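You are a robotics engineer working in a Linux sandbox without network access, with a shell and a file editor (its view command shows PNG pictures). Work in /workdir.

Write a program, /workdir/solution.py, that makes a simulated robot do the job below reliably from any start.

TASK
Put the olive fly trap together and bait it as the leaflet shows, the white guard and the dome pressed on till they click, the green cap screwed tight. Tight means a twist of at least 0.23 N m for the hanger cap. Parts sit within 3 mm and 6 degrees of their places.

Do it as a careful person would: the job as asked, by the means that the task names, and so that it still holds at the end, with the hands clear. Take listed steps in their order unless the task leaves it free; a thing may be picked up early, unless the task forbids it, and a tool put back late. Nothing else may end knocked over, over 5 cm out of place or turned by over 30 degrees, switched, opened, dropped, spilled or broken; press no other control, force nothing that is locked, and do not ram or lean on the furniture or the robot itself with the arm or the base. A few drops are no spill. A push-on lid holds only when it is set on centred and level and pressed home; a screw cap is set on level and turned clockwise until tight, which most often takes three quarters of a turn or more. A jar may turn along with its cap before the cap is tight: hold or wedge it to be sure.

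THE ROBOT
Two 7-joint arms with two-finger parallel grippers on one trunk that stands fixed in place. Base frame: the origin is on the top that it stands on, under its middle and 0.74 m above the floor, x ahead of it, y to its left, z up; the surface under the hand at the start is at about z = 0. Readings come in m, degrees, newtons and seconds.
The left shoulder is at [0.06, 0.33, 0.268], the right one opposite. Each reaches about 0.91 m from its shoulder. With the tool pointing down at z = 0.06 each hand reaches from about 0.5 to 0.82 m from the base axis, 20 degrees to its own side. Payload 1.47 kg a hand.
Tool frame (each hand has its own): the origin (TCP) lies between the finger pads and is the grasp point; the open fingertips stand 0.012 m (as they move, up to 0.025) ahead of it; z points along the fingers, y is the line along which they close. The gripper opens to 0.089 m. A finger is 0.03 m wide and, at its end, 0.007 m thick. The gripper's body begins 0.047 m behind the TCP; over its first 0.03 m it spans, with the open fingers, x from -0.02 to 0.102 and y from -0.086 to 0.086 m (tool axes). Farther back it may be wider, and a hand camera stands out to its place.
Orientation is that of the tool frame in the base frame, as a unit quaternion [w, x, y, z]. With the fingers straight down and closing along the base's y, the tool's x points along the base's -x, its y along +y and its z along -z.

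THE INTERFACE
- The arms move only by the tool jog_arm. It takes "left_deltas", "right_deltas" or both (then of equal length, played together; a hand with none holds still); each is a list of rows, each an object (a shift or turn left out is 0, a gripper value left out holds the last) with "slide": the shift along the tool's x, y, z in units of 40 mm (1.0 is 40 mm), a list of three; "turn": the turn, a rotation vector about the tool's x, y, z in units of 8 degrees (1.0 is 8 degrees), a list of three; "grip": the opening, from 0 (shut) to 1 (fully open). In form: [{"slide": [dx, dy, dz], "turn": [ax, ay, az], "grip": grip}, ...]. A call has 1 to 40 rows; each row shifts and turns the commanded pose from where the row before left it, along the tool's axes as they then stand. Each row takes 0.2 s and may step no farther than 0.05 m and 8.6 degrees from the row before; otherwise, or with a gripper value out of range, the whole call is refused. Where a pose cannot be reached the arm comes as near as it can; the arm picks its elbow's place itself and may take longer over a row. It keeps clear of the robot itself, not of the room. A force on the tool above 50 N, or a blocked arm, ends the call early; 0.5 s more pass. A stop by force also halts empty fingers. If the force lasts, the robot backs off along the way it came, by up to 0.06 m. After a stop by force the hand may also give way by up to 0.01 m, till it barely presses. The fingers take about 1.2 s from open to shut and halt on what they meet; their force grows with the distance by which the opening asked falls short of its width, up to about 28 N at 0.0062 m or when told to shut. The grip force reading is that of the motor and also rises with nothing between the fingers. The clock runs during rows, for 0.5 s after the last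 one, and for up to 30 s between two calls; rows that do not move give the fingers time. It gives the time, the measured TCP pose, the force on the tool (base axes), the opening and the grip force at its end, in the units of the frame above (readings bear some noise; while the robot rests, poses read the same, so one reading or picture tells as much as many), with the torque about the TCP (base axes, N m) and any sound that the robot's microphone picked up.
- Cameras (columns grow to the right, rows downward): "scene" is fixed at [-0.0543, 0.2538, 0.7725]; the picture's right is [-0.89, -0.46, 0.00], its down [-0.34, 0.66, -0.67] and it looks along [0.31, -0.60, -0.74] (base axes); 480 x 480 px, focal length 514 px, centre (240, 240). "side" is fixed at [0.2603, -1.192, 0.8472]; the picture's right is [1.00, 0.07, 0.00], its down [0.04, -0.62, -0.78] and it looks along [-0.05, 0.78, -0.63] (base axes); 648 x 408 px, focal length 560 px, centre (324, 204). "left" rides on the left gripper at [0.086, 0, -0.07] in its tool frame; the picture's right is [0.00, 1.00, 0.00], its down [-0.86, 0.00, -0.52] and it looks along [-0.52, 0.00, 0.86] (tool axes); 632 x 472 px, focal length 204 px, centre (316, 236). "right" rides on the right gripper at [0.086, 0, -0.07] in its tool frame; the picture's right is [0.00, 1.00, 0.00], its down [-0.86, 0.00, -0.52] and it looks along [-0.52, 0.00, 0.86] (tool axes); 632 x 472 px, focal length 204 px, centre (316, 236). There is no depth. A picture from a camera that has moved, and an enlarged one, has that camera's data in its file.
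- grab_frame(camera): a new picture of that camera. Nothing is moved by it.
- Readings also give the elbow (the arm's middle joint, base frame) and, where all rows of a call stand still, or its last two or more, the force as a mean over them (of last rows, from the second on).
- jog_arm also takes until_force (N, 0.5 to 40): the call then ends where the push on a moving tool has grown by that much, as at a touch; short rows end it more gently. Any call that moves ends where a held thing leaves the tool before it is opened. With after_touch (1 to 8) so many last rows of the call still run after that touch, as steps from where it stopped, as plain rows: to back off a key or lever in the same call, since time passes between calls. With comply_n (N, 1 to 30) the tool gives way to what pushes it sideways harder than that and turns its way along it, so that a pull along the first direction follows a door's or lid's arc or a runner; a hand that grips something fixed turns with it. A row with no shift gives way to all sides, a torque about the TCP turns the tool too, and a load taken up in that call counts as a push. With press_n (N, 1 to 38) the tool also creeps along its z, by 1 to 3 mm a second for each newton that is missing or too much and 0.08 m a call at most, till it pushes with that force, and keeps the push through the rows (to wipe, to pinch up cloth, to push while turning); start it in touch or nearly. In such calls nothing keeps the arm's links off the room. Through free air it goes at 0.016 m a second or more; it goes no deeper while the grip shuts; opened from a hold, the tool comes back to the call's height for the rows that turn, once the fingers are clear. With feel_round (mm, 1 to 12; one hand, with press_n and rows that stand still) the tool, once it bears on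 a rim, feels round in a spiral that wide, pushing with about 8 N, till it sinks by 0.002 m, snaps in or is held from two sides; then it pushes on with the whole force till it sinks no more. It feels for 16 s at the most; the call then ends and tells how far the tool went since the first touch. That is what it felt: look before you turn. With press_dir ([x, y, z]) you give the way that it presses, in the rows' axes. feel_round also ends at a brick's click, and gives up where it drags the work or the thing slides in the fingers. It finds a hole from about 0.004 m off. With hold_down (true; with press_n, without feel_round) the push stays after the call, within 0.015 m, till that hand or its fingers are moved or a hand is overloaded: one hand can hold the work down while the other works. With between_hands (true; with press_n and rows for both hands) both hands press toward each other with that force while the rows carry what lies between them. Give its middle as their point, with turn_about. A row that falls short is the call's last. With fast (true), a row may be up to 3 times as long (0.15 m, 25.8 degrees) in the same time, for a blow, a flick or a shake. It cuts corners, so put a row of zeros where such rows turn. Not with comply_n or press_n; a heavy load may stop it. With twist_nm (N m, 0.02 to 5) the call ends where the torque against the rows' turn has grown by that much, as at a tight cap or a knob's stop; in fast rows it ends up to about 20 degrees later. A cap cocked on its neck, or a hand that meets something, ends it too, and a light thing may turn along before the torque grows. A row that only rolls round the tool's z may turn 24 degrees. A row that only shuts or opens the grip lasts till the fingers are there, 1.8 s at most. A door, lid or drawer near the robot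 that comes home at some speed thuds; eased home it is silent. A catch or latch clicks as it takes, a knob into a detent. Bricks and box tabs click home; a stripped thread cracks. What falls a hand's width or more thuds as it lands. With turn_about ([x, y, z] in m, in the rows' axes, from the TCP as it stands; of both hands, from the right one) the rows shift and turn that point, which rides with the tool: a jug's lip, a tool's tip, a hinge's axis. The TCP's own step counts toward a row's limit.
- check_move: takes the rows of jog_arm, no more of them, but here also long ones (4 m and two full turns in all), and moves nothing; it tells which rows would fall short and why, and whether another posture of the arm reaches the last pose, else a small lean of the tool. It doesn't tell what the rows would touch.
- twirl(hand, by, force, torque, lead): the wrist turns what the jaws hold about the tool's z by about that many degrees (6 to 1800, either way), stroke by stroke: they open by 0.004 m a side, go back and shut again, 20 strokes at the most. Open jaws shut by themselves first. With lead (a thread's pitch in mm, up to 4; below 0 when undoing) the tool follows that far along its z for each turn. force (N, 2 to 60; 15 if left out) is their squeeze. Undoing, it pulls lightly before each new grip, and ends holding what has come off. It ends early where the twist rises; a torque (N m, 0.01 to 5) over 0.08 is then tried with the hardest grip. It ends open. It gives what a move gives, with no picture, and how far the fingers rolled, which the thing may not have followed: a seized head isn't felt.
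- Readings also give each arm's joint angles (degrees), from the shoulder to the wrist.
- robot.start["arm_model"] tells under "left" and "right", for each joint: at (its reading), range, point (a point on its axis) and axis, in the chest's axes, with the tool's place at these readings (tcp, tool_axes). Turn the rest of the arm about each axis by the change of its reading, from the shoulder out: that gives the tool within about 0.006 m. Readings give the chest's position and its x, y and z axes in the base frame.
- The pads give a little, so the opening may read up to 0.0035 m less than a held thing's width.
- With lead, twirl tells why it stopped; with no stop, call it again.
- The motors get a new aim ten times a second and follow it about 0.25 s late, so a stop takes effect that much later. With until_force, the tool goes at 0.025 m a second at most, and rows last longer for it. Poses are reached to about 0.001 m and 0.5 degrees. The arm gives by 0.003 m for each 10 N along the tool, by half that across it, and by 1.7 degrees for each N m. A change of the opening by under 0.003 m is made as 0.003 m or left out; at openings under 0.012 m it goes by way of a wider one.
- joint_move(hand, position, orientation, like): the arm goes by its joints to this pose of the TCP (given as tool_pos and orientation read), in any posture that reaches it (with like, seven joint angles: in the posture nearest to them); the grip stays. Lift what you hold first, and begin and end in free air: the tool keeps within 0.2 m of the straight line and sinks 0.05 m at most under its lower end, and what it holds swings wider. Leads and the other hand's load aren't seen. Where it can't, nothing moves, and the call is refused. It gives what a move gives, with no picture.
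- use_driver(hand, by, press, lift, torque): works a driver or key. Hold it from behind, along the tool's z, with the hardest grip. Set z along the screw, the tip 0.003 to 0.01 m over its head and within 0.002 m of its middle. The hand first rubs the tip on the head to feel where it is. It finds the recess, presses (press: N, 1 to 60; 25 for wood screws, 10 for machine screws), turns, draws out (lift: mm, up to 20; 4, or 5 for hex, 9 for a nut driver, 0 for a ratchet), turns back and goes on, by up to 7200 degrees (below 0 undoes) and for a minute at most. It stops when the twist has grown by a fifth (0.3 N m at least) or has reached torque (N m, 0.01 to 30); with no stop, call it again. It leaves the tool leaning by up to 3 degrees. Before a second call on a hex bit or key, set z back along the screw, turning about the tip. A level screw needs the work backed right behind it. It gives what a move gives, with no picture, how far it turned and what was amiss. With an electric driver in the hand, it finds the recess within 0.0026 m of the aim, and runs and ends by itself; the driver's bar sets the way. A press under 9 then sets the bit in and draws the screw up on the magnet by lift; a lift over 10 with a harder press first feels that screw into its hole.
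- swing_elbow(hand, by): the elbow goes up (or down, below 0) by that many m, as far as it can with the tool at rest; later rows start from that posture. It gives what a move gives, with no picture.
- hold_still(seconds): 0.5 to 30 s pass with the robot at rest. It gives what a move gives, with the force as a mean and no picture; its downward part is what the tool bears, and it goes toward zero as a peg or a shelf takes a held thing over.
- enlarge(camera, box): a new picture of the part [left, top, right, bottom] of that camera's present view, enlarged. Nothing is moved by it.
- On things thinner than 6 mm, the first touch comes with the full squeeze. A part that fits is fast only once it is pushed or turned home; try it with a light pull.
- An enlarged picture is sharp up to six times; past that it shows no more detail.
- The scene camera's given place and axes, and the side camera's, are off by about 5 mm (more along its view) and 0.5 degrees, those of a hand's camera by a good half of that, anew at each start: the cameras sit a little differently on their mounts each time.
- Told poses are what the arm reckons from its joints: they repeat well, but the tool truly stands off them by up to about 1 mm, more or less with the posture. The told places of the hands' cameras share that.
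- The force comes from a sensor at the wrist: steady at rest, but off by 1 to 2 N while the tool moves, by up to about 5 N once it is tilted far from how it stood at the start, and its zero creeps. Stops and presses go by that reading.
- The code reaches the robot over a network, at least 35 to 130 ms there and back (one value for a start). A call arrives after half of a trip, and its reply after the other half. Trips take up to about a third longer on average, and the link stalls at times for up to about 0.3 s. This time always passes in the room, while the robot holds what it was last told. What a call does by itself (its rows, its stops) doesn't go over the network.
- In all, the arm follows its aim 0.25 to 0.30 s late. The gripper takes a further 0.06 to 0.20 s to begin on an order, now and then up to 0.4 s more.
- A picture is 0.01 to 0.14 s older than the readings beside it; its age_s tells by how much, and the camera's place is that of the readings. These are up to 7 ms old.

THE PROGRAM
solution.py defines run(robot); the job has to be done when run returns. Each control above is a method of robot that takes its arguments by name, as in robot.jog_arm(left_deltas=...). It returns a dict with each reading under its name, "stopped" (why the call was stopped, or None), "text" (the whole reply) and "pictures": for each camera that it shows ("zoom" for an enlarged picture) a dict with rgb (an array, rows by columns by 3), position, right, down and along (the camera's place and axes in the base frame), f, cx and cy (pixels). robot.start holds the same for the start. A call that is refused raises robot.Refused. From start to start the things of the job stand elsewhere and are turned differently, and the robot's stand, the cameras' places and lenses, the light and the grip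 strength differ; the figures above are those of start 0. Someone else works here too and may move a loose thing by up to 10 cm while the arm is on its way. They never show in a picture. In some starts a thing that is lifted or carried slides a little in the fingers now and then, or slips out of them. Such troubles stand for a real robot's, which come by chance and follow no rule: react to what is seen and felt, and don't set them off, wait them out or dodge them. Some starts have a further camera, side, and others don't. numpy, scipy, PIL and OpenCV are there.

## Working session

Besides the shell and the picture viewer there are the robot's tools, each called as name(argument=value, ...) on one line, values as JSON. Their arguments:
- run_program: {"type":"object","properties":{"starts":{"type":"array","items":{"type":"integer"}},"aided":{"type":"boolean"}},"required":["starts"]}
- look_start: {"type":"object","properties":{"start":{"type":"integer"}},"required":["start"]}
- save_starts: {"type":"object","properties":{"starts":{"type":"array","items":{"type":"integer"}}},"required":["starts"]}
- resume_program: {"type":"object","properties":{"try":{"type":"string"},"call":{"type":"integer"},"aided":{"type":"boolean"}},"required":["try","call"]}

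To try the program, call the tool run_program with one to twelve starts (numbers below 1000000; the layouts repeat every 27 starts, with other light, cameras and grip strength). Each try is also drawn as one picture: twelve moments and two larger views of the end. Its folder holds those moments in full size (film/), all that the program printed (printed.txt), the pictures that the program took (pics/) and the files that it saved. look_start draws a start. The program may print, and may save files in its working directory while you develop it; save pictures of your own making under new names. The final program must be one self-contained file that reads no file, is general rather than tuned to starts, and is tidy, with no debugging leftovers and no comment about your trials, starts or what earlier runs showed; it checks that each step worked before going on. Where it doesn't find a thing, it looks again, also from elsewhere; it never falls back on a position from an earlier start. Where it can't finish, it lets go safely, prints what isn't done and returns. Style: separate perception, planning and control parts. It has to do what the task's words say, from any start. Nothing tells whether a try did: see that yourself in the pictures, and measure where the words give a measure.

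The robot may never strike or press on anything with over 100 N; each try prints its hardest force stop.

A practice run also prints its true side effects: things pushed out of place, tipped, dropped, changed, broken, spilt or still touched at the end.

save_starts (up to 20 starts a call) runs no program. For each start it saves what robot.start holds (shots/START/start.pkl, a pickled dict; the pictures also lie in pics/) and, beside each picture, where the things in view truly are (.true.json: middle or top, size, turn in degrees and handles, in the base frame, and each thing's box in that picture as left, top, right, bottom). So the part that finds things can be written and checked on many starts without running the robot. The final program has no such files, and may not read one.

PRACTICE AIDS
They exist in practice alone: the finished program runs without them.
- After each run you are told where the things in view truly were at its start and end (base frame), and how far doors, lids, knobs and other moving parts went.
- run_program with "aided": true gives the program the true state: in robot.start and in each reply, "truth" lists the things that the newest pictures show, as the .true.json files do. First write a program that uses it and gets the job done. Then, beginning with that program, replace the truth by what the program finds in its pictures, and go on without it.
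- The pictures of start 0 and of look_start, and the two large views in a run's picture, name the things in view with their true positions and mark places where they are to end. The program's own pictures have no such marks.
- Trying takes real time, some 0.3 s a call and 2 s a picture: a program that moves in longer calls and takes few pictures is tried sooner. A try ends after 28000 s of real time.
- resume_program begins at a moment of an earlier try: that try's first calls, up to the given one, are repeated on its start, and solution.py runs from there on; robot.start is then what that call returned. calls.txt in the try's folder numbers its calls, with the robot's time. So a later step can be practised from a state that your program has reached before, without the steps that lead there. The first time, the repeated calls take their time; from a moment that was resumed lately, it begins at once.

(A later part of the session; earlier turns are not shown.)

View /workdir/v/a.png

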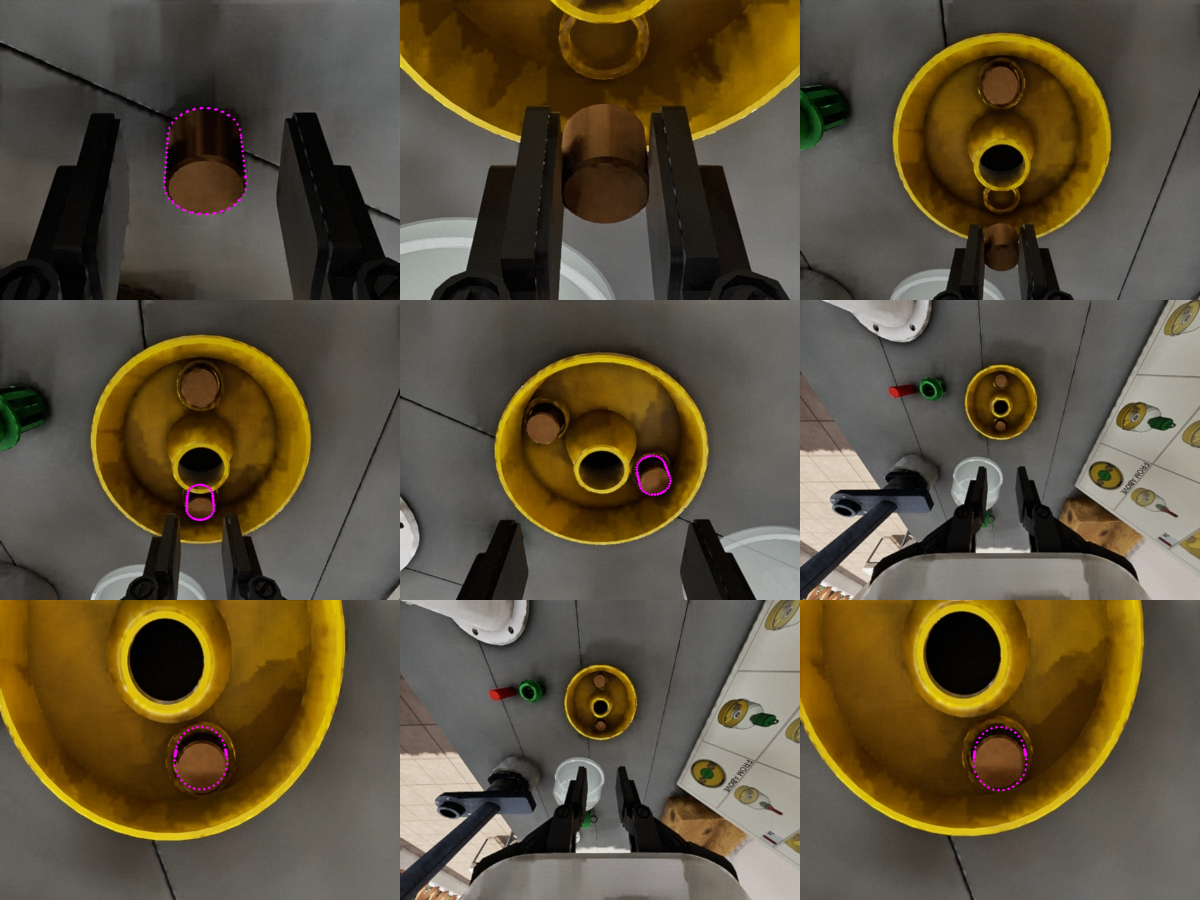

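```bash
cd /workdir && ls && wc -l src/*.py && cat mk.sh && cat src/a_geometry.py src/b_things.py
```

```text
__pycache__
dev
ev.sh
m2.py
mk.sh
mk_truth.sh
mkdrop.py
mont.py
p1.py
p2.py
p3.py
p4.py
p5.py
p6.py
p7.py
p8.py
pics
q1.py
q2.py
q3.py
q4.py
q5.py
r1.py
r2.py
r3.py
r4.py
r5.py
r6.py
r7.py
r8.py
rect.py
runs
s1.py
s2.py
s3.py
s4.py
s5.py
s6.py
shots
show.sh
solution.py
src
src_025
src_028
src_029
src_049
src_old
start0
t1.py
t2.py
t3.py
t4.py
tru.py
u1.py
u2.py
u3.py
u4.py
v
w1.py
w2.py
   224 src/a_geometry.py
   267 src/b_things.py
   566 src/c_perception.py
   479 src/d_planning.py
   145 src/e_control.py
   507 src/f_job.py
  2188 total
cat src/a_geometry.py src/b_things.py src/c_perception.py src/d_planning.py src/e_control.py src/f_job.py $1 > solution.py
python -m py_compile solution.py && (python -m pyflakes solution.py 2>/dev/null; true)
"""Puts the olive fly trap together: tablets, bee guard, dome, lure cage, scent lure, hanger cap.

Parts of this file: geometry (what the things and the robot look like), perception (where
things are), planning (how to get there), control (moving and feeling), and the job itself.
Lengths are in metres and angles in degrees unless a name says otherwise.
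"""
from collections import namedtuple
from itertools import product

import cv2
import numpy as np
from scipy import ndimage
from scipy.spatial.transform import Rotation

# ======================================================================================
# Geometry
# ======================================================================================

HANDS = ("left", "right")
UP = np.array([0.0, 0.0, 1.0])
FULL_OPENING, PALM_DEPTH = 0.089, 0.047
HAND_CAMERA = np.array([0.086, 0.0, -0.07])


class Setback(Exception):
    """Something did not go as planned; the step can be tried again."""


class Trouble(Exception):
    """A step cannot be done."""


def unit(v):
    v = np.asarray(v, float)
    return v / np.maximum(np.linalg.norm(v, axis=-1, keepdims=True), 1e-12)


def turn(axis, degrees):
    return Rotation.from_rotvec(unit(axis) * np.radians(degrees)).as_matrix()


def angle_between(a, b):
    return float(np.degrees(np.arccos(np.clip(unit(a) @ unit(b), -1.0, 1.0))))


def wrap(degrees, period=360.0):
    return (degrees + period / 2) % period - period / 2


def heading(v):
    return float(np.degrees(np.arctan2(v[1], v[0])))


def level_direction(degrees):
    return np.array([np.cos(np.radians(degrees)), np.sin(np.radians(degrees)), 0.0])


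def tilted(bearing, tilt):
    """The direction that leans from straight up toward a bearing."""
    return np.cos(np.radians(tilt)) * UP + np.sin(np.radians(tilt)) * level_direction(bearing)


def pose(position, axes):
    frame = np.eye(4)
    frame[:3, :3], frame[:3, 3] = axes, position
    return frame


def carry(frame, points):
    return np.asarray(points) @ frame[:3, :3].T + frame[:3, 3]


def shifted(frame, shift):
    return pose(frame[:3, 3] + shift, frame[:3, :3])


def tool_axes(yaw, lean=0.0):
    """Fingers down, the camera on the side opposite to `yaw`; a positive lean lowers the camera."""
    return turn(UP, yaw) @ np.diag([-1.0, 1.0, -1.0]) @ turn([0, 1, 0], -lean)


def attitude(tool):
    """The yaw and lean of a tool pose, as `tool_axes` takes them."""
    yaw = heading(tool[:3, 1]) - 90
    return yaw, float(np.degrees(np.arctan2(tool[:3, 2] @ level_direction(yaw), -tool[2, 2])))


def apart(a, b):
    """The level distance between two poses."""
    return float(np.linalg.norm(a[:2, 3] - b[:2, 3]))


def axes_along(axis, across=None):
    """Right-handed axes whose z is `axis`, with x as near to `across` as it can be."""
    z = unit(axis)
    across = np.eye(3)[np.argmin(np.abs(z))] if across is None else across
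    x = unit(across - (across @ z) * z)
    return np.column_stack([x, np.cross(z, x), z])


def sphere_gap(centres, radii, spheres):
    """The least distance of a set of spheres, or of each of many sets, from other spheres (x, y, z, radius)."""
    squares = (centres ** 2).sum(-1)[..., None] + (spheres[:, :3] ** 2).sum(-1) - 2 * centres @ spheres[:, :3].T
    return ((np.sqrt(np.abs(squares)) - spheres[:, 3]).min(-1) - radii).min(-1)


def fingertip_reach(opening):
    """How far the fingertips stand ahead of the TCP; they swing forward as they shut."""
    return float(np.sqrt(0.0547 ** 2 - (opening / 2 - 0.0095) ** 2) - 0.0297)


def gripper_spheres(opening):
    """The gripper as spheres (x, y, z, radius) in the tool frame."""
    tip, half = fingertip_reach(opening), opening / 2
    spheres = []
    for side in (-1, 1):
        spheres += [(x, side * (half + 0.0033), tip - z, 0.0035)
                    for x in (-0.0125, -0.004, 0.004, 0.0125) for z in (0.0035, 0.012, 0.022, 0.035)]
        spheres += [(x, side * (half + 0.008), tip - z, 0.005) for x in (-0.004, 0.004) for z in (0.014, 0.024, 0.034)]
        spheres += [(0, side * (half + 0.010), tip - 0.048, 0.014), (0, side * (half + 0.025), tip - 0.062, 0.013),
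                    (0, side * (0.044 + 0.72 * half), -0.050 - 0.45 * half, 0.012)]
        spheres += [(0.005, side * 0.026, -0.075, 0.030), (0.005, side * 0.020, -0.108, 0.036)]
    spheres += [(0.005, 0, -0.075, 0.028), (0, 0, -0.145, 0.045), (-0.043, 0, -0.093, 0.021), (-0.043, 0, -0.115, 0.021),
                (0.092, 0, -0.083, 0.021), (0.062, 0, -0.108, 0.014)]
    return np.array(spheres)


class Arm:
    """Kinematics of one arm, for many postures at once."""

    def __init__(self, model, chest):
        self.at = np.array(model["at"], float)
        self.low, self.high = np.array(model["range"], float).T
        self.points = carry(chest, model["point"])
        self.axes = unit(np.array(model["axis"]) @ chest[:3, :3].T)
        x, _, z = np.array(model["tool_axes"]) @ chest[:3, :3].T
        y = unit(np.cross(z, x))
        self.tool = pose(carry(chest, model["tcp"]), np.column_stack([np.cross(y, unit(z)), y, unit(z)]))
        self.shoulder = self.points[0]
        self.sense = float(np.sign(self.axes[0, 2]))
        self._skew = np.array([np.cross(np.eye(3), axis) for axis in self.axes])
        self._links, self._centres, self.radii = self._link_spheres()

    def _link_spheres(self):
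        p, a = self.points, self.sense * self.axes
        forearm = unit(a[4] * np.sign(a[4] @ (p[4] - p[3])))
        tool_z = self.tool[:3, 2]
        table = [(0, p[0] - 0.09 * UP, 0.050), (0, p[0] - 0.03 * UP - 0.02 * a[1], 0.058), (0, p[0] - 0.015 * a[1], 0.058),
                 (1, p[0] + 0.06 * a[1], 0.058), (1, 0.7 * p[0] + 0.3 * p[2] + 0.05 * a[1], 0.055),
                 (1, 0.45 * p[0] + 0.55 * p[2] + 0.01 * a[1], 0.052), (2, 0.2 * p[0] + 0.8 * p[2], 0.055),
                 (2, p[3] + 0.01 * a[3], 0.058), (3, p[3] - 0.06 * a[3], 0.055),
                 (3, p[4] - 0.27 * forearm - 0.04 * a[3], 0.060), (3, p[4] - 0.21 * forearm, 0.052),
                 (4, p[4] - 0.14 * forearm, 0.052), (4, p[4] - 0.07 * forearm, 0.065),
                 (4, p[4] + 0.04 * a[5], 0.052), (4, p[4] - 0.04 * a[5], 0.052),
                 (5, p[6] - 0.095 * tool_z, 0.050), (5, p[6] - 0.04 * tool_z, 0.046)]
        links, centres, radii = zip(*table)
        return np.array(links), np.array(centres), np.array(radii)

    def _chain(self, postures):
        angles = np.radians(np.atleast_2d(postures) - self.at)[..., None, None]
        turns = np.eye(3) + np.sin(angles) * self._skew + (1 - np.cos(angles)) * (self._skew @ self._skew)
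        chain = np.tile(np.eye(4), turns.shape[:2] + (1, 1))
        chain[..., :3, :3] = turns
        chain[..., :3, 3] = self.points - np.einsum("njab,jb->nja", turns, self.points)
        for joint in range(1, 7):
            chain[:, joint] = chain[:, joint - 1] @ chain[:, joint]
        return chain

    def tool_poses(self, postures):
        return self._chain(postures)[:, 6] @ self.tool

    def link_centres(self, postures):
        chain = self._chain(postures)[:, self._links]
        return np.einsum("nkab,kb->nka", chain[..., :3, :3], self._centres) + chain[..., :3, 3]

    def solve(self, goals, seeds, rounds=30):
        """Postures near the seeds that reach the goals, and whether each does. Joint 3 is kept still."""
        q = np.array(np.broadcast_to(seeds, (len(goals), 7)), float)
        weights = np.array([1, 1, 0.02, 1, 1, 1, 1.0])
        for _ in range(rounds + 1):
            chain = self._chain(q)
            tool = chain[:, 6] @ self.tool
            shift = goals[:, :3, 3] - tool[:, :3, 3]
            twist = Rotation.from_matrix(goals[:, :3, :3] @ tool[:, :3, :3].transpose(0, 2, 1)).as_rotvec()
            error = np.concatenate([shift, 0.2 * twist], axis=1)
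            reached = np.linalg.norm(error, axis=1) < 3e-4
            if reached.all():
                break
            axes = np.einsum("njab,jb->nja", chain[..., :3, :3], self.axes)
            points = np.einsum("njab,jb->nja", chain[..., :3, :3], self.points) + chain[..., :3, 3]
            slopes = np.concatenate([np.cross(axes, tool[:, None, :3, 3] - points), 0.2 * axes], axis=2) * weights[:, None]
            normal = slopes.transpose(0, 2, 1) @ slopes + 1e-4 * np.eye(6)
            step = np.degrees(weights * (slopes @ np.linalg.solve(normal, error[..., None]))[..., 0])
            q += step * np.minimum(1.0, 25.0 / np.maximum(np.abs(step).max(axis=1, keepdims=True), 1e-9))
        return q, reached

    def upright_postures(self, goals):
        """Postures with the elbow on top that reach the goals, and whether each does."""
        wrists = goals[:, :3, 3] - 0.25 * goals[:, :3, 2] - self.shoulder
        seeds = np.tile([0.0, -30.0, 0.0, 125.0, 0.0, 85.0, 0.0], (len(goals), 1))
        seeds[:, 0] = self.sense * np.degrees(np.arctan2(wrists[:, 1], wrists[:, 0]))
        offset = self.tool_poses(seeds)[:, :3, :3].transpose(0, 2, 1) @ goals[:, :3, :3]
        roll = np.degrees(np.arctan2(offset[:, 1, 0] - offset[:, 0, 1], offset[:, 0, 0] + offset[:, 1, 1]))
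        seeds[:, 6] = roll * np.sign(self.axes[6] @ self.tool[:3, 2])
        q, reached = self.solve(goals, seeds, rounds=40)
        q[:, [0, 4, 6]] = wrap(q[:, [0, 4, 6]])
        return q, reached

    def slack(self, postures):
        """The least distance of each joint from the ends of its range."""
        return np.minimum(postures - self.low, self.high - postures)


def mast_spheres():
    spheres = [(0, 0, z, 0.053) for z in (0.0, 0.03, 0.06)]
    spheres += [(x, y, 0.1, 0.02) for x in np.arange(-0.1, 0.07, 0.02) for y in (-0.02, 0.02)]
    spheres += [(-0.005 - 0.26 * (z - 0.11), 0, z, 0.025) for z in np.arange(0.12, 0.66, 0.03)]
    return np.array(spheres)


def column_spheres(arms):
    """The columns on which the arms stand."""
    return np.array([(*arm.shoulder[:2], z, radius) for arm in arms.values()
                     for z, radius in ((-0.01, 0.066), (0.04, 0.05), (0.08, 0.05), (0.12, 0.05), (0.16, 0.05))])


class Shape:
    """A round part. All sizes are given in mm; heights count from its lower end.

    section: its outline (radius, height), from the axis below round to the axis above.
    hull: the same for keeping clear of it, where that differs.
    face: the same for the part of it that stands out in pictures while it stands, where that differs.
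    grip: the radius at which it is taken from above, and the height of the fingertips then.
    waist: the radius and height at which it is taken to be moved on the table.
    hub: the radius of what stands out from its end.
    lying_tilts: how far it may lean when it has fallen over; the first is on its side.
    rights_from: how far it may lean and still fall on its feet when it is let go.
    perches: how it may lie when it has fallen onto the base: how far from the middle, on what height, with what tilt outward.
    reversible: both its ends are alike.
    """

    def __init__(self, name, colour, section, grip, waist, hull=None, face=None, hub=0, lying_tilts=(90,),
                 rights_from=3, perches=(), reversible=False):
        self.name, self.colour, self.reversible = name, colour, reversible
        self.hub, self.lying_tilts, self.rights_from = hub / 1000, lying_tilts, rights_from
        self.perches = [(distance / 1000, floor / 1000, tilt) for distance, floor, tilt in perches]
        self.section = np.array(section) / 1000
        self.hull = np.array(hull or section) / 1000
        self.face = np.array(face) / 1000 if face else None
        self.grip_radius, self.grip_height = np.array(grip) / 1000
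        self.waist_radius, self.waist_height = np.array(waist) / 1000
        self.radius, self.height = self.section.max(axis=0)
        self.top = self.hull[:, 1].max()
        self.middle = np.array([0.0, 0.0, self.height / 2])
        self.extent = float(np.linalg.norm(self.hull - self.middle[1:], axis=1).max())
        around = np.radians(np.arange(0, 360, 22.5 if self.radius > 0.03 else 45))
        self.skin = np.array([(r * np.cos(a), r * np.sin(a), z) for r, z in self.hull[1:-1] for a in around])

    def distance(self, points, outline):
        """Signed distance of points, given in the part's own frame, from one of its outlines."""
        flat = np.stack([np.hypot(points[..., 0], points[..., 1]), points[..., 2]], axis=-1)[..., None, :]
        starts, spans = outline[:-1], np.diff(outline, axis=0)
        offsets = flat - starts
        share = np.clip((offsets * spans).sum(-1) / (spans ** 2).sum(-1), 0, 1)
        distance = np.linalg.norm(offsets - share[..., None] * spans, axis=-1).min(-1)
        level = (starts[:, 1] > flat[..., 1]) != (outline[1:, 1] > flat[..., 1])
        within = (offsets[..., 0] * spans[:, 1] - offsets[..., 1] * spans[:, 0]) * spans[:, 1] < 0
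        return np.where((level & within).sum(-1) % 2 == 1, -distance, distance)

    def first_hit(self, eye, points, outline):
        """How far along the way from the eye to each point the part is met (1: at the point); infinite where it is not."""
        rays = points - eye
        slopes = rays[:, :2] / np.where(np.abs(rays[:, 2:]) < 1e-6, 1e-6, rays[:, 2:])
        (radii, heights), (flares, rises) = outline[:-1].T, np.diff(outline, axis=0).T
        offsets = eye[:2] + (heights - eye[2])[:, None] * slopes[:, None]
        drifts = rises[:, None] * slopes[:, None]
        a, b, c = (drifts ** 2).sum(-1) - flares ** 2, (offsets * drifts).sum(-1) - radii * flares, (offsets ** 2).sum(-1) - radii ** 2
        with np.errstate(invalid="ignore", divide="ignore"):
            shares = (np.multiply.outer([-1, 1], np.sqrt(b * b - a * c)) - b) / a
            ways = (heights + shares * rises - eye[2]) / np.where(np.abs(rays[:, 2:]) < 1e-6, 1e-6, rays[:, 2:])
        return np.where((shares >= 0) & (shares <= 1) & (ways > 0), ways, np.inf).min(axis=(0, 2))

    def outline_shown(self, frame):
        if self.face is None or abs(frame[2, 2]) < 0.97:
            return self.hull
        return self.face if frame[2, 2] > 0 else self.face[::-1] * [1, -1] + [0, self.height]

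    def silhouette(self, eye, outline):
        """Points on the part's silhouette as it is seen from `eye`, and the direction outward at each."""
        spacing = max(0.002, self.radius / 14)
        corners, points, tangents = outline[outline[:, 1] <= self.height], [], []
        for (r, z), (next_r, next_z) in zip(corners[1:], corners[2:]):
            around = np.linspace(0, 2 * np.pi, int(2 * np.pi * r / spacing), endpoint=False)
            points.append(np.column_stack([r * np.cos(around), r * np.sin(around), np.full(len(around), z)]))
            tangents.append(np.cross(UP, points[-1]))
            grazing = (r + (next_r - r) / (next_z - z) * (eye[2] - z)) / max(np.hypot(*eye[:2]), 1e-6) if next_z != z else 2
            for bearing in heading(eye) + np.degrees(np.arccos(grazing)) * np.array([-1, 1]) if abs(grazing) < 1 else ():
                first, last = r * level_direction(bearing) + z * UP, next_r * level_direction(bearing) + next_z * UP
                points.append(np.linspace(first, last, int(np.linalg.norm(last - first) / spacing) + 2)[1:-1])
                tangents.append(np.tile(last - first, (len(points[-1]), 1)))
        points = np.vstack(points)
        normals = unit(np.cross(np.vstack(tangents), points - eye))
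        ahead, behind = (np.isinf(self.first_hit(eye, points + side * normals, outline)) for side in (0.0002, -0.0002))
        return points[ahead != behind], np.where(ahead[:, None], normals, -normals)[ahead != behind]

    def resting(self, place, axis, across=None):
        """The frame of the part on the table with its middle over `place`."""
        axis = unit(axis)
        lowest = (self.section[:, 1] * axis[2] - self.section[:, 0] * np.hypot(axis[0], axis[1])).min()
        origin = np.array([place[0], place[1], 0.0]) - self.height / 2 * axis
        return pose([origin[0], origin[1], -lowest], axes_along(axis, across))

    def turned_over(self, frame):
        return frame @ pose(self.height * UP, np.diag([1.0, -1.0, -1.0]))

    def settled(self, frame):
        """The frame in which the part comes to rest when it is let go on the table."""
        bearing, tilt = heading(frame[:3, 2]), angle_between(frame[:3, 2], UP)
        rest = min(self.lying_tilts, key=lambda rest: abs(rest - tilt), default=0) * (tilt > self.rights_from + 10)
        place = carry(frame, self.middle) - self.height / 2 * np.sin(np.radians(tilt)) * level_direction(bearing) * (rest == 0)
        return self.resting(place, tilted(bearing, rest), frame[:3, 0])


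BASE = Shape("base", "yellow", [(0, 0), (60, 0), (63.6, 36), (60.6, 36), (56, 4), (24.5, 4), (16.5, 42), (0, 42)],
             grip=(18, 28), waist=(18, 36), lying_tilts=())
TABLET = Shape("tablet", "brown", [(0, 0), (9.7, 0), (10.3, 0.7), (10.3, 18.9), (9.5, 19.8), (0, 19.8)],
               grip=(10.5, 13), waist=(10.5, 13), rights_from=30, reversible=True)
GUARD = Shape("bee guard", "white", [(0, 0), (21.1, 0), (21.1, 13.6), (0, 13.6)], grip=(21, 3), waist=(21, 7),
              face=[(0, 13), (21.1, 13), (21.1, 13.6), (0, 13.6)], rights_from=60,
              perches=[(29, 4, 78), (31, 4, 68), (33, 4, 58), (36, 4, 46), (34, 4, 90), (39, 4, 90), (44, 4, 90),
                       (42, 4, -52), (44, 4, -60), (46, 4, -70), (47, 4, -80), (38, 18, 30), (42, 18, -25)])
DOME = Shape("dome", "white", [(0, 0), (67.3, 0), (67.3, 8.5), (63.3, 11), (56.3, 61.4), (47.4, 74.3), (19.3, 89), (19.3, 107.5), (0, 107.5)],
             grip=(19.3, 91), waist=(19.3, 100), lying_tilts=(),
             perches=[(distance, 0, 30 - distance / 10) for distance in range(34, 150, 8)])
CAGE = Shape("lure cage", "green", [(0, 0), (13, 0), (13, 34), (18, 34), (18, 36.6), (13, 36.6), (13, 46.7), (0, 46.7)],
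             grip=(13, 38.5), waist=(18, 35.5), lying_tilts=(81.6,), rights_from=12,
             perches=[(4, 120, 10), (7, 128, 20), (8, 137.5, 0), (13, 137.5, 0), (18, 137.5, 0),
                      (1, 134, 82), (8, 134, 80), (6, 134, -82), (13, 135, -87)])
LURE = Shape("scent lure", "red", [(0, 0), (8.1, 0), (8.1, 50.8), (7.4, 51.7), (0, 51.7)],
             grip=(8, 34), waist=(8, 36), rights_from=7, reversible=True,
             perches=[(5, 140, 12), (6, 150.7, 0), (11, 150.7, 0), (1, 150, 90), (8, 150, 90)])
CAP = Shape("hanger cap", "green", [(0, 0), (25.1, 0), (25.1, 38), (21.5, 40.5), (0, 40.5)], grip=(25, 12), waist=(25, 24),
            hull=[(0, 0), (25.1, 0), (25.1, 38), (21.5, 40.5), (14, 40.6), (14, 58), (6, 65), (0, 65)],
            hub=16, lying_tilts=(90, 130), rights_from=30, perches=[(4, 139, 0), (7, 135, 10), (11, 134, 20), (16, 133, 30)])

RING_SEAT, RING_HEIGHT, BOWL_FLOOR = 0.041, 0.009, 0.004


class Thing:
    """A part and where it is believed to be. Its seat lies `across` from the middle of the base, at some height."""

    def __init__(self, shape, across=0.0, height=0.0):
        self.shape, self.seat = shape, pose([across, 0.0, height], np.eye(3))
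        self.frame = self.last_place = None
        self.mounted = False

    @property
    def middle(self):
        return carry(self.frame, self.shape.middle)

    @property
    def tilt(self):
        return angle_between(self.frame[:3, 2], UP)

    def distance(self, points, within=0.05):
        """Distance of points from the thing: exact up to `within`, a lower bound beyond."""
        distance = np.linalg.norm(points - self.middle, axis=-1) - self.shape.extent
        near = distance < within
        local = (points[near] - self.frame[:3, 3]) @ self.frame[:3, :3]
        distance[near] = self.shape.distance(local, self.shape.hull)
        return distance


class World:
    """The parts, the leaflet and boxes that stand behind them, and the robot's own stand (as spheres)."""

    ACROSS = np.arange(-1.1, 1.1, 0.01)
    LEAFLET_WIDTH, LEAFLET_HEIGHT, LEAFLET_DEPTH, LEAFLET_LEAN = 0.42, 0.28, 0.22, np.radians(24)
    BOX_WIDTH, BOX_HEIGHT = 0.36, 0.08

    def __init__(self, stand):
        self.stand = stand
        self.base = Thing(BASE)
        self.tablets = [Thing(TABLET, RING_SEAT, BOWL_FLOOR), Thing(TABLET, -RING_SEAT, BOWL_FLOOR)]
        self.guard, self.dome = Thing(GUARD, height=0.033), Thing(DOME, height=0.030)
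        self.cage, self.lure, self.cap = Thing(CAGE, height=0.104), Thing(LURE, height=0.108), Thing(CAP, height=0.126)
        self.things = [self.base, self.dome, self.cap, self.cage, self.lure, self.guard, *self.tablets]
        self.leaflet_front = np.full(len(self.ACROSS), np.inf)
        self.box_front = np.full(len(self.ACROSS), np.inf)

    def known(self, skip=()):
        return [thing for thing in self.things if thing.frame is not None and thing not in skip]

    def trap(self):
        """The base and all that is mounted on it."""
        return [self.base] + [thing for thing in self.things if thing.mounted]

    def loose(self):
        return [thing for thing in self.things if not thing.mounted]

    def neighbours(self, thing):
        """The loose things that stand close to a thing, the nearest first."""
        gaps = {other: other.distance(thing.middle[None], 0.2)[0] for other in self.known([thing]) if not other.mounted}
        return sorted((other for other in gaps if gaps[other] < thing.shape.extent + 0.07), key=gaps.get)

    def trap_top(self):
        return max([BASE.top] + [thing.seat[2, 3] + thing.shape.top for thing in self.trap()[1:]])

    def place(self, thing, frame):
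        """Notes where a thing is, or that this is not known. What is mounted on the base goes with it."""
        thing.frame = frame
        for mounted in self.trap()[1:] if thing is self.base else ():
            mounted.frame = None if frame is None else frame @ mounted.seat

    def mount(self, thing):
        thing.mounted, thing.frame = True, self.base.frame @ thing.seat

    def lose(self, thing, last_place):
        self.place(thing, None)
        thing.last_place = last_place

    def figure(self, thing):
        """The parts by which a thing is known in a picture, as (shape, frame in the thing's frame)."""
        mounted = [part for part in self.trap()[1:] if thing is self.base and part.shape is not TABLET]
        return [(thing.shape, np.eye(4))] + [(part.shape, part.seat) for part in mounted]

    def in_bowl(self, thing, place):
        """Whether a thing at this place would be inside the open base."""
        return (thing.shape.radius < 0.03 and self.base.frame is not None and not self.dome.mounted
                and np.hypot(*(place - self.base.frame[:3, 3])[:2]) < BASE.radius)

    def resting(self, thing, place, axis):
        return shifted(thing.shape.resting(place, axis), BOWL_FLOOR * UP * self.in_bowl(thing, place))

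    def perches(self, thing):
        """The frames in which a loose part may be after it has fallen onto the trap; its own seat is one of them."""
        if thing.mounted or thing.last_place is None or thing.shape in (BASE, TABLET):
            return []
        centre = (self.base.last_place if self.base.frame is None else self.base.middle) * [1, 1, 0]
        return [shifted(thing.seat, centre + 0.002 * UP)] + [
            shifted(thing.shape.resting(centre + distance * level_direction(bearing), tilted(bearing, tilt)), floor * UP)
            for distance, floor, tilt in thing.shape.perches for bearing in range(0, 360, 6)]

    def is_perched(self, thing, frame):
        """Whether a loose part in this frame would rest on the trap, where it may lie at any height and tilt."""
        if thing.mounted or thing.shape in (BASE, TABLET):
            return False
        return frame[2, 3] > (0.001 if thing.shape is DOME else 0.07) or self.in_bowl(thing, carry(frame, thing.shape.middle))

    def lies_in_seat(self, thing):
        """Whether a loose part has dropped into its seat by itself."""
        if thing.frame is None or self.base.frame is None or not self.is_perched(thing, thing.frame):
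            return False
        return np.linalg.norm((thing.frame - self.base.frame @ thing.seat)[:3, 3]) < 0.007 and thing.tilt < 8

    def has_room_for(self, thing, frame):
        """Whether a thing could be there, for all else that is known to be on the table."""
        middle, girth = carry(frame, thing.shape.middle)[None], min(thing.shape.radius, thing.shape.height / 2)
        others = self.known(self.trap() if thing is self.base else [thing])
        gaps = [self.backdrop_gap(middle, 0.0)[0], sphere_gap(middle, 0.0, self.stand), *(other.distance(middle)[0] for other in others)]
        return min(gaps) > 0.5 * girth

    def handle(self, thing):
        """The part by which a thing is lifted, and how high that part's lower end is on the thing."""
        for part in (self.dome, self.guard) if thing is self.base else ():
            if part.mounted:
                return part.shape, part.seat[2, 3]
        return thing.shape, 0.0

    @property
    def midline(self):
        """The y of the leaflet's middle, which is about that of the table."""
        stands = self.ACROSS[np.isfinite(self.leaflet_front)]
        return stands.mean() if len(stands) else 0.0

    def backdrop_gap(self, points, sideways=0.02):
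        """Distance of points from the wall, the leaflet and the boxes, these taken as `sideways` wider than they are."""
        column = np.clip(np.round((points[..., 1] - self.ACROSS[0]) / 0.01).astype(int), 0, len(self.ACROSS) - 1)
        leaflet, boxes = (ndimage.minimum_filter1d(front, 1 + 2 * round(sideways / 0.01))[column] - points[..., 0]
                          for front in (self.leaflet_front, self.box_front))
        z = points[..., 2]
        leaflet = leaflet * np.cos(self.LEAFLET_LEAN) + z * np.sin(self.LEAFLET_LEAN)
        wall = min(self.leaflet_front.min(), 0.52) + self.LEAFLET_DEPTH - points[..., 0]
        return np.min([np.maximum(leaflet, z - self.LEAFLET_HEIGHT), np.maximum(boxes, z - self.BOX_HEIGHT), wall], axis=0)

    def gap(self, points, skip=(), within=0.05):
        """Distance of points from all that stands on the table."""
        gap = self.backdrop_gap(points)
        for thing in self.known(skip):
            gap = np.minimum(gap, thing.distance(points, within))
        return gap
```

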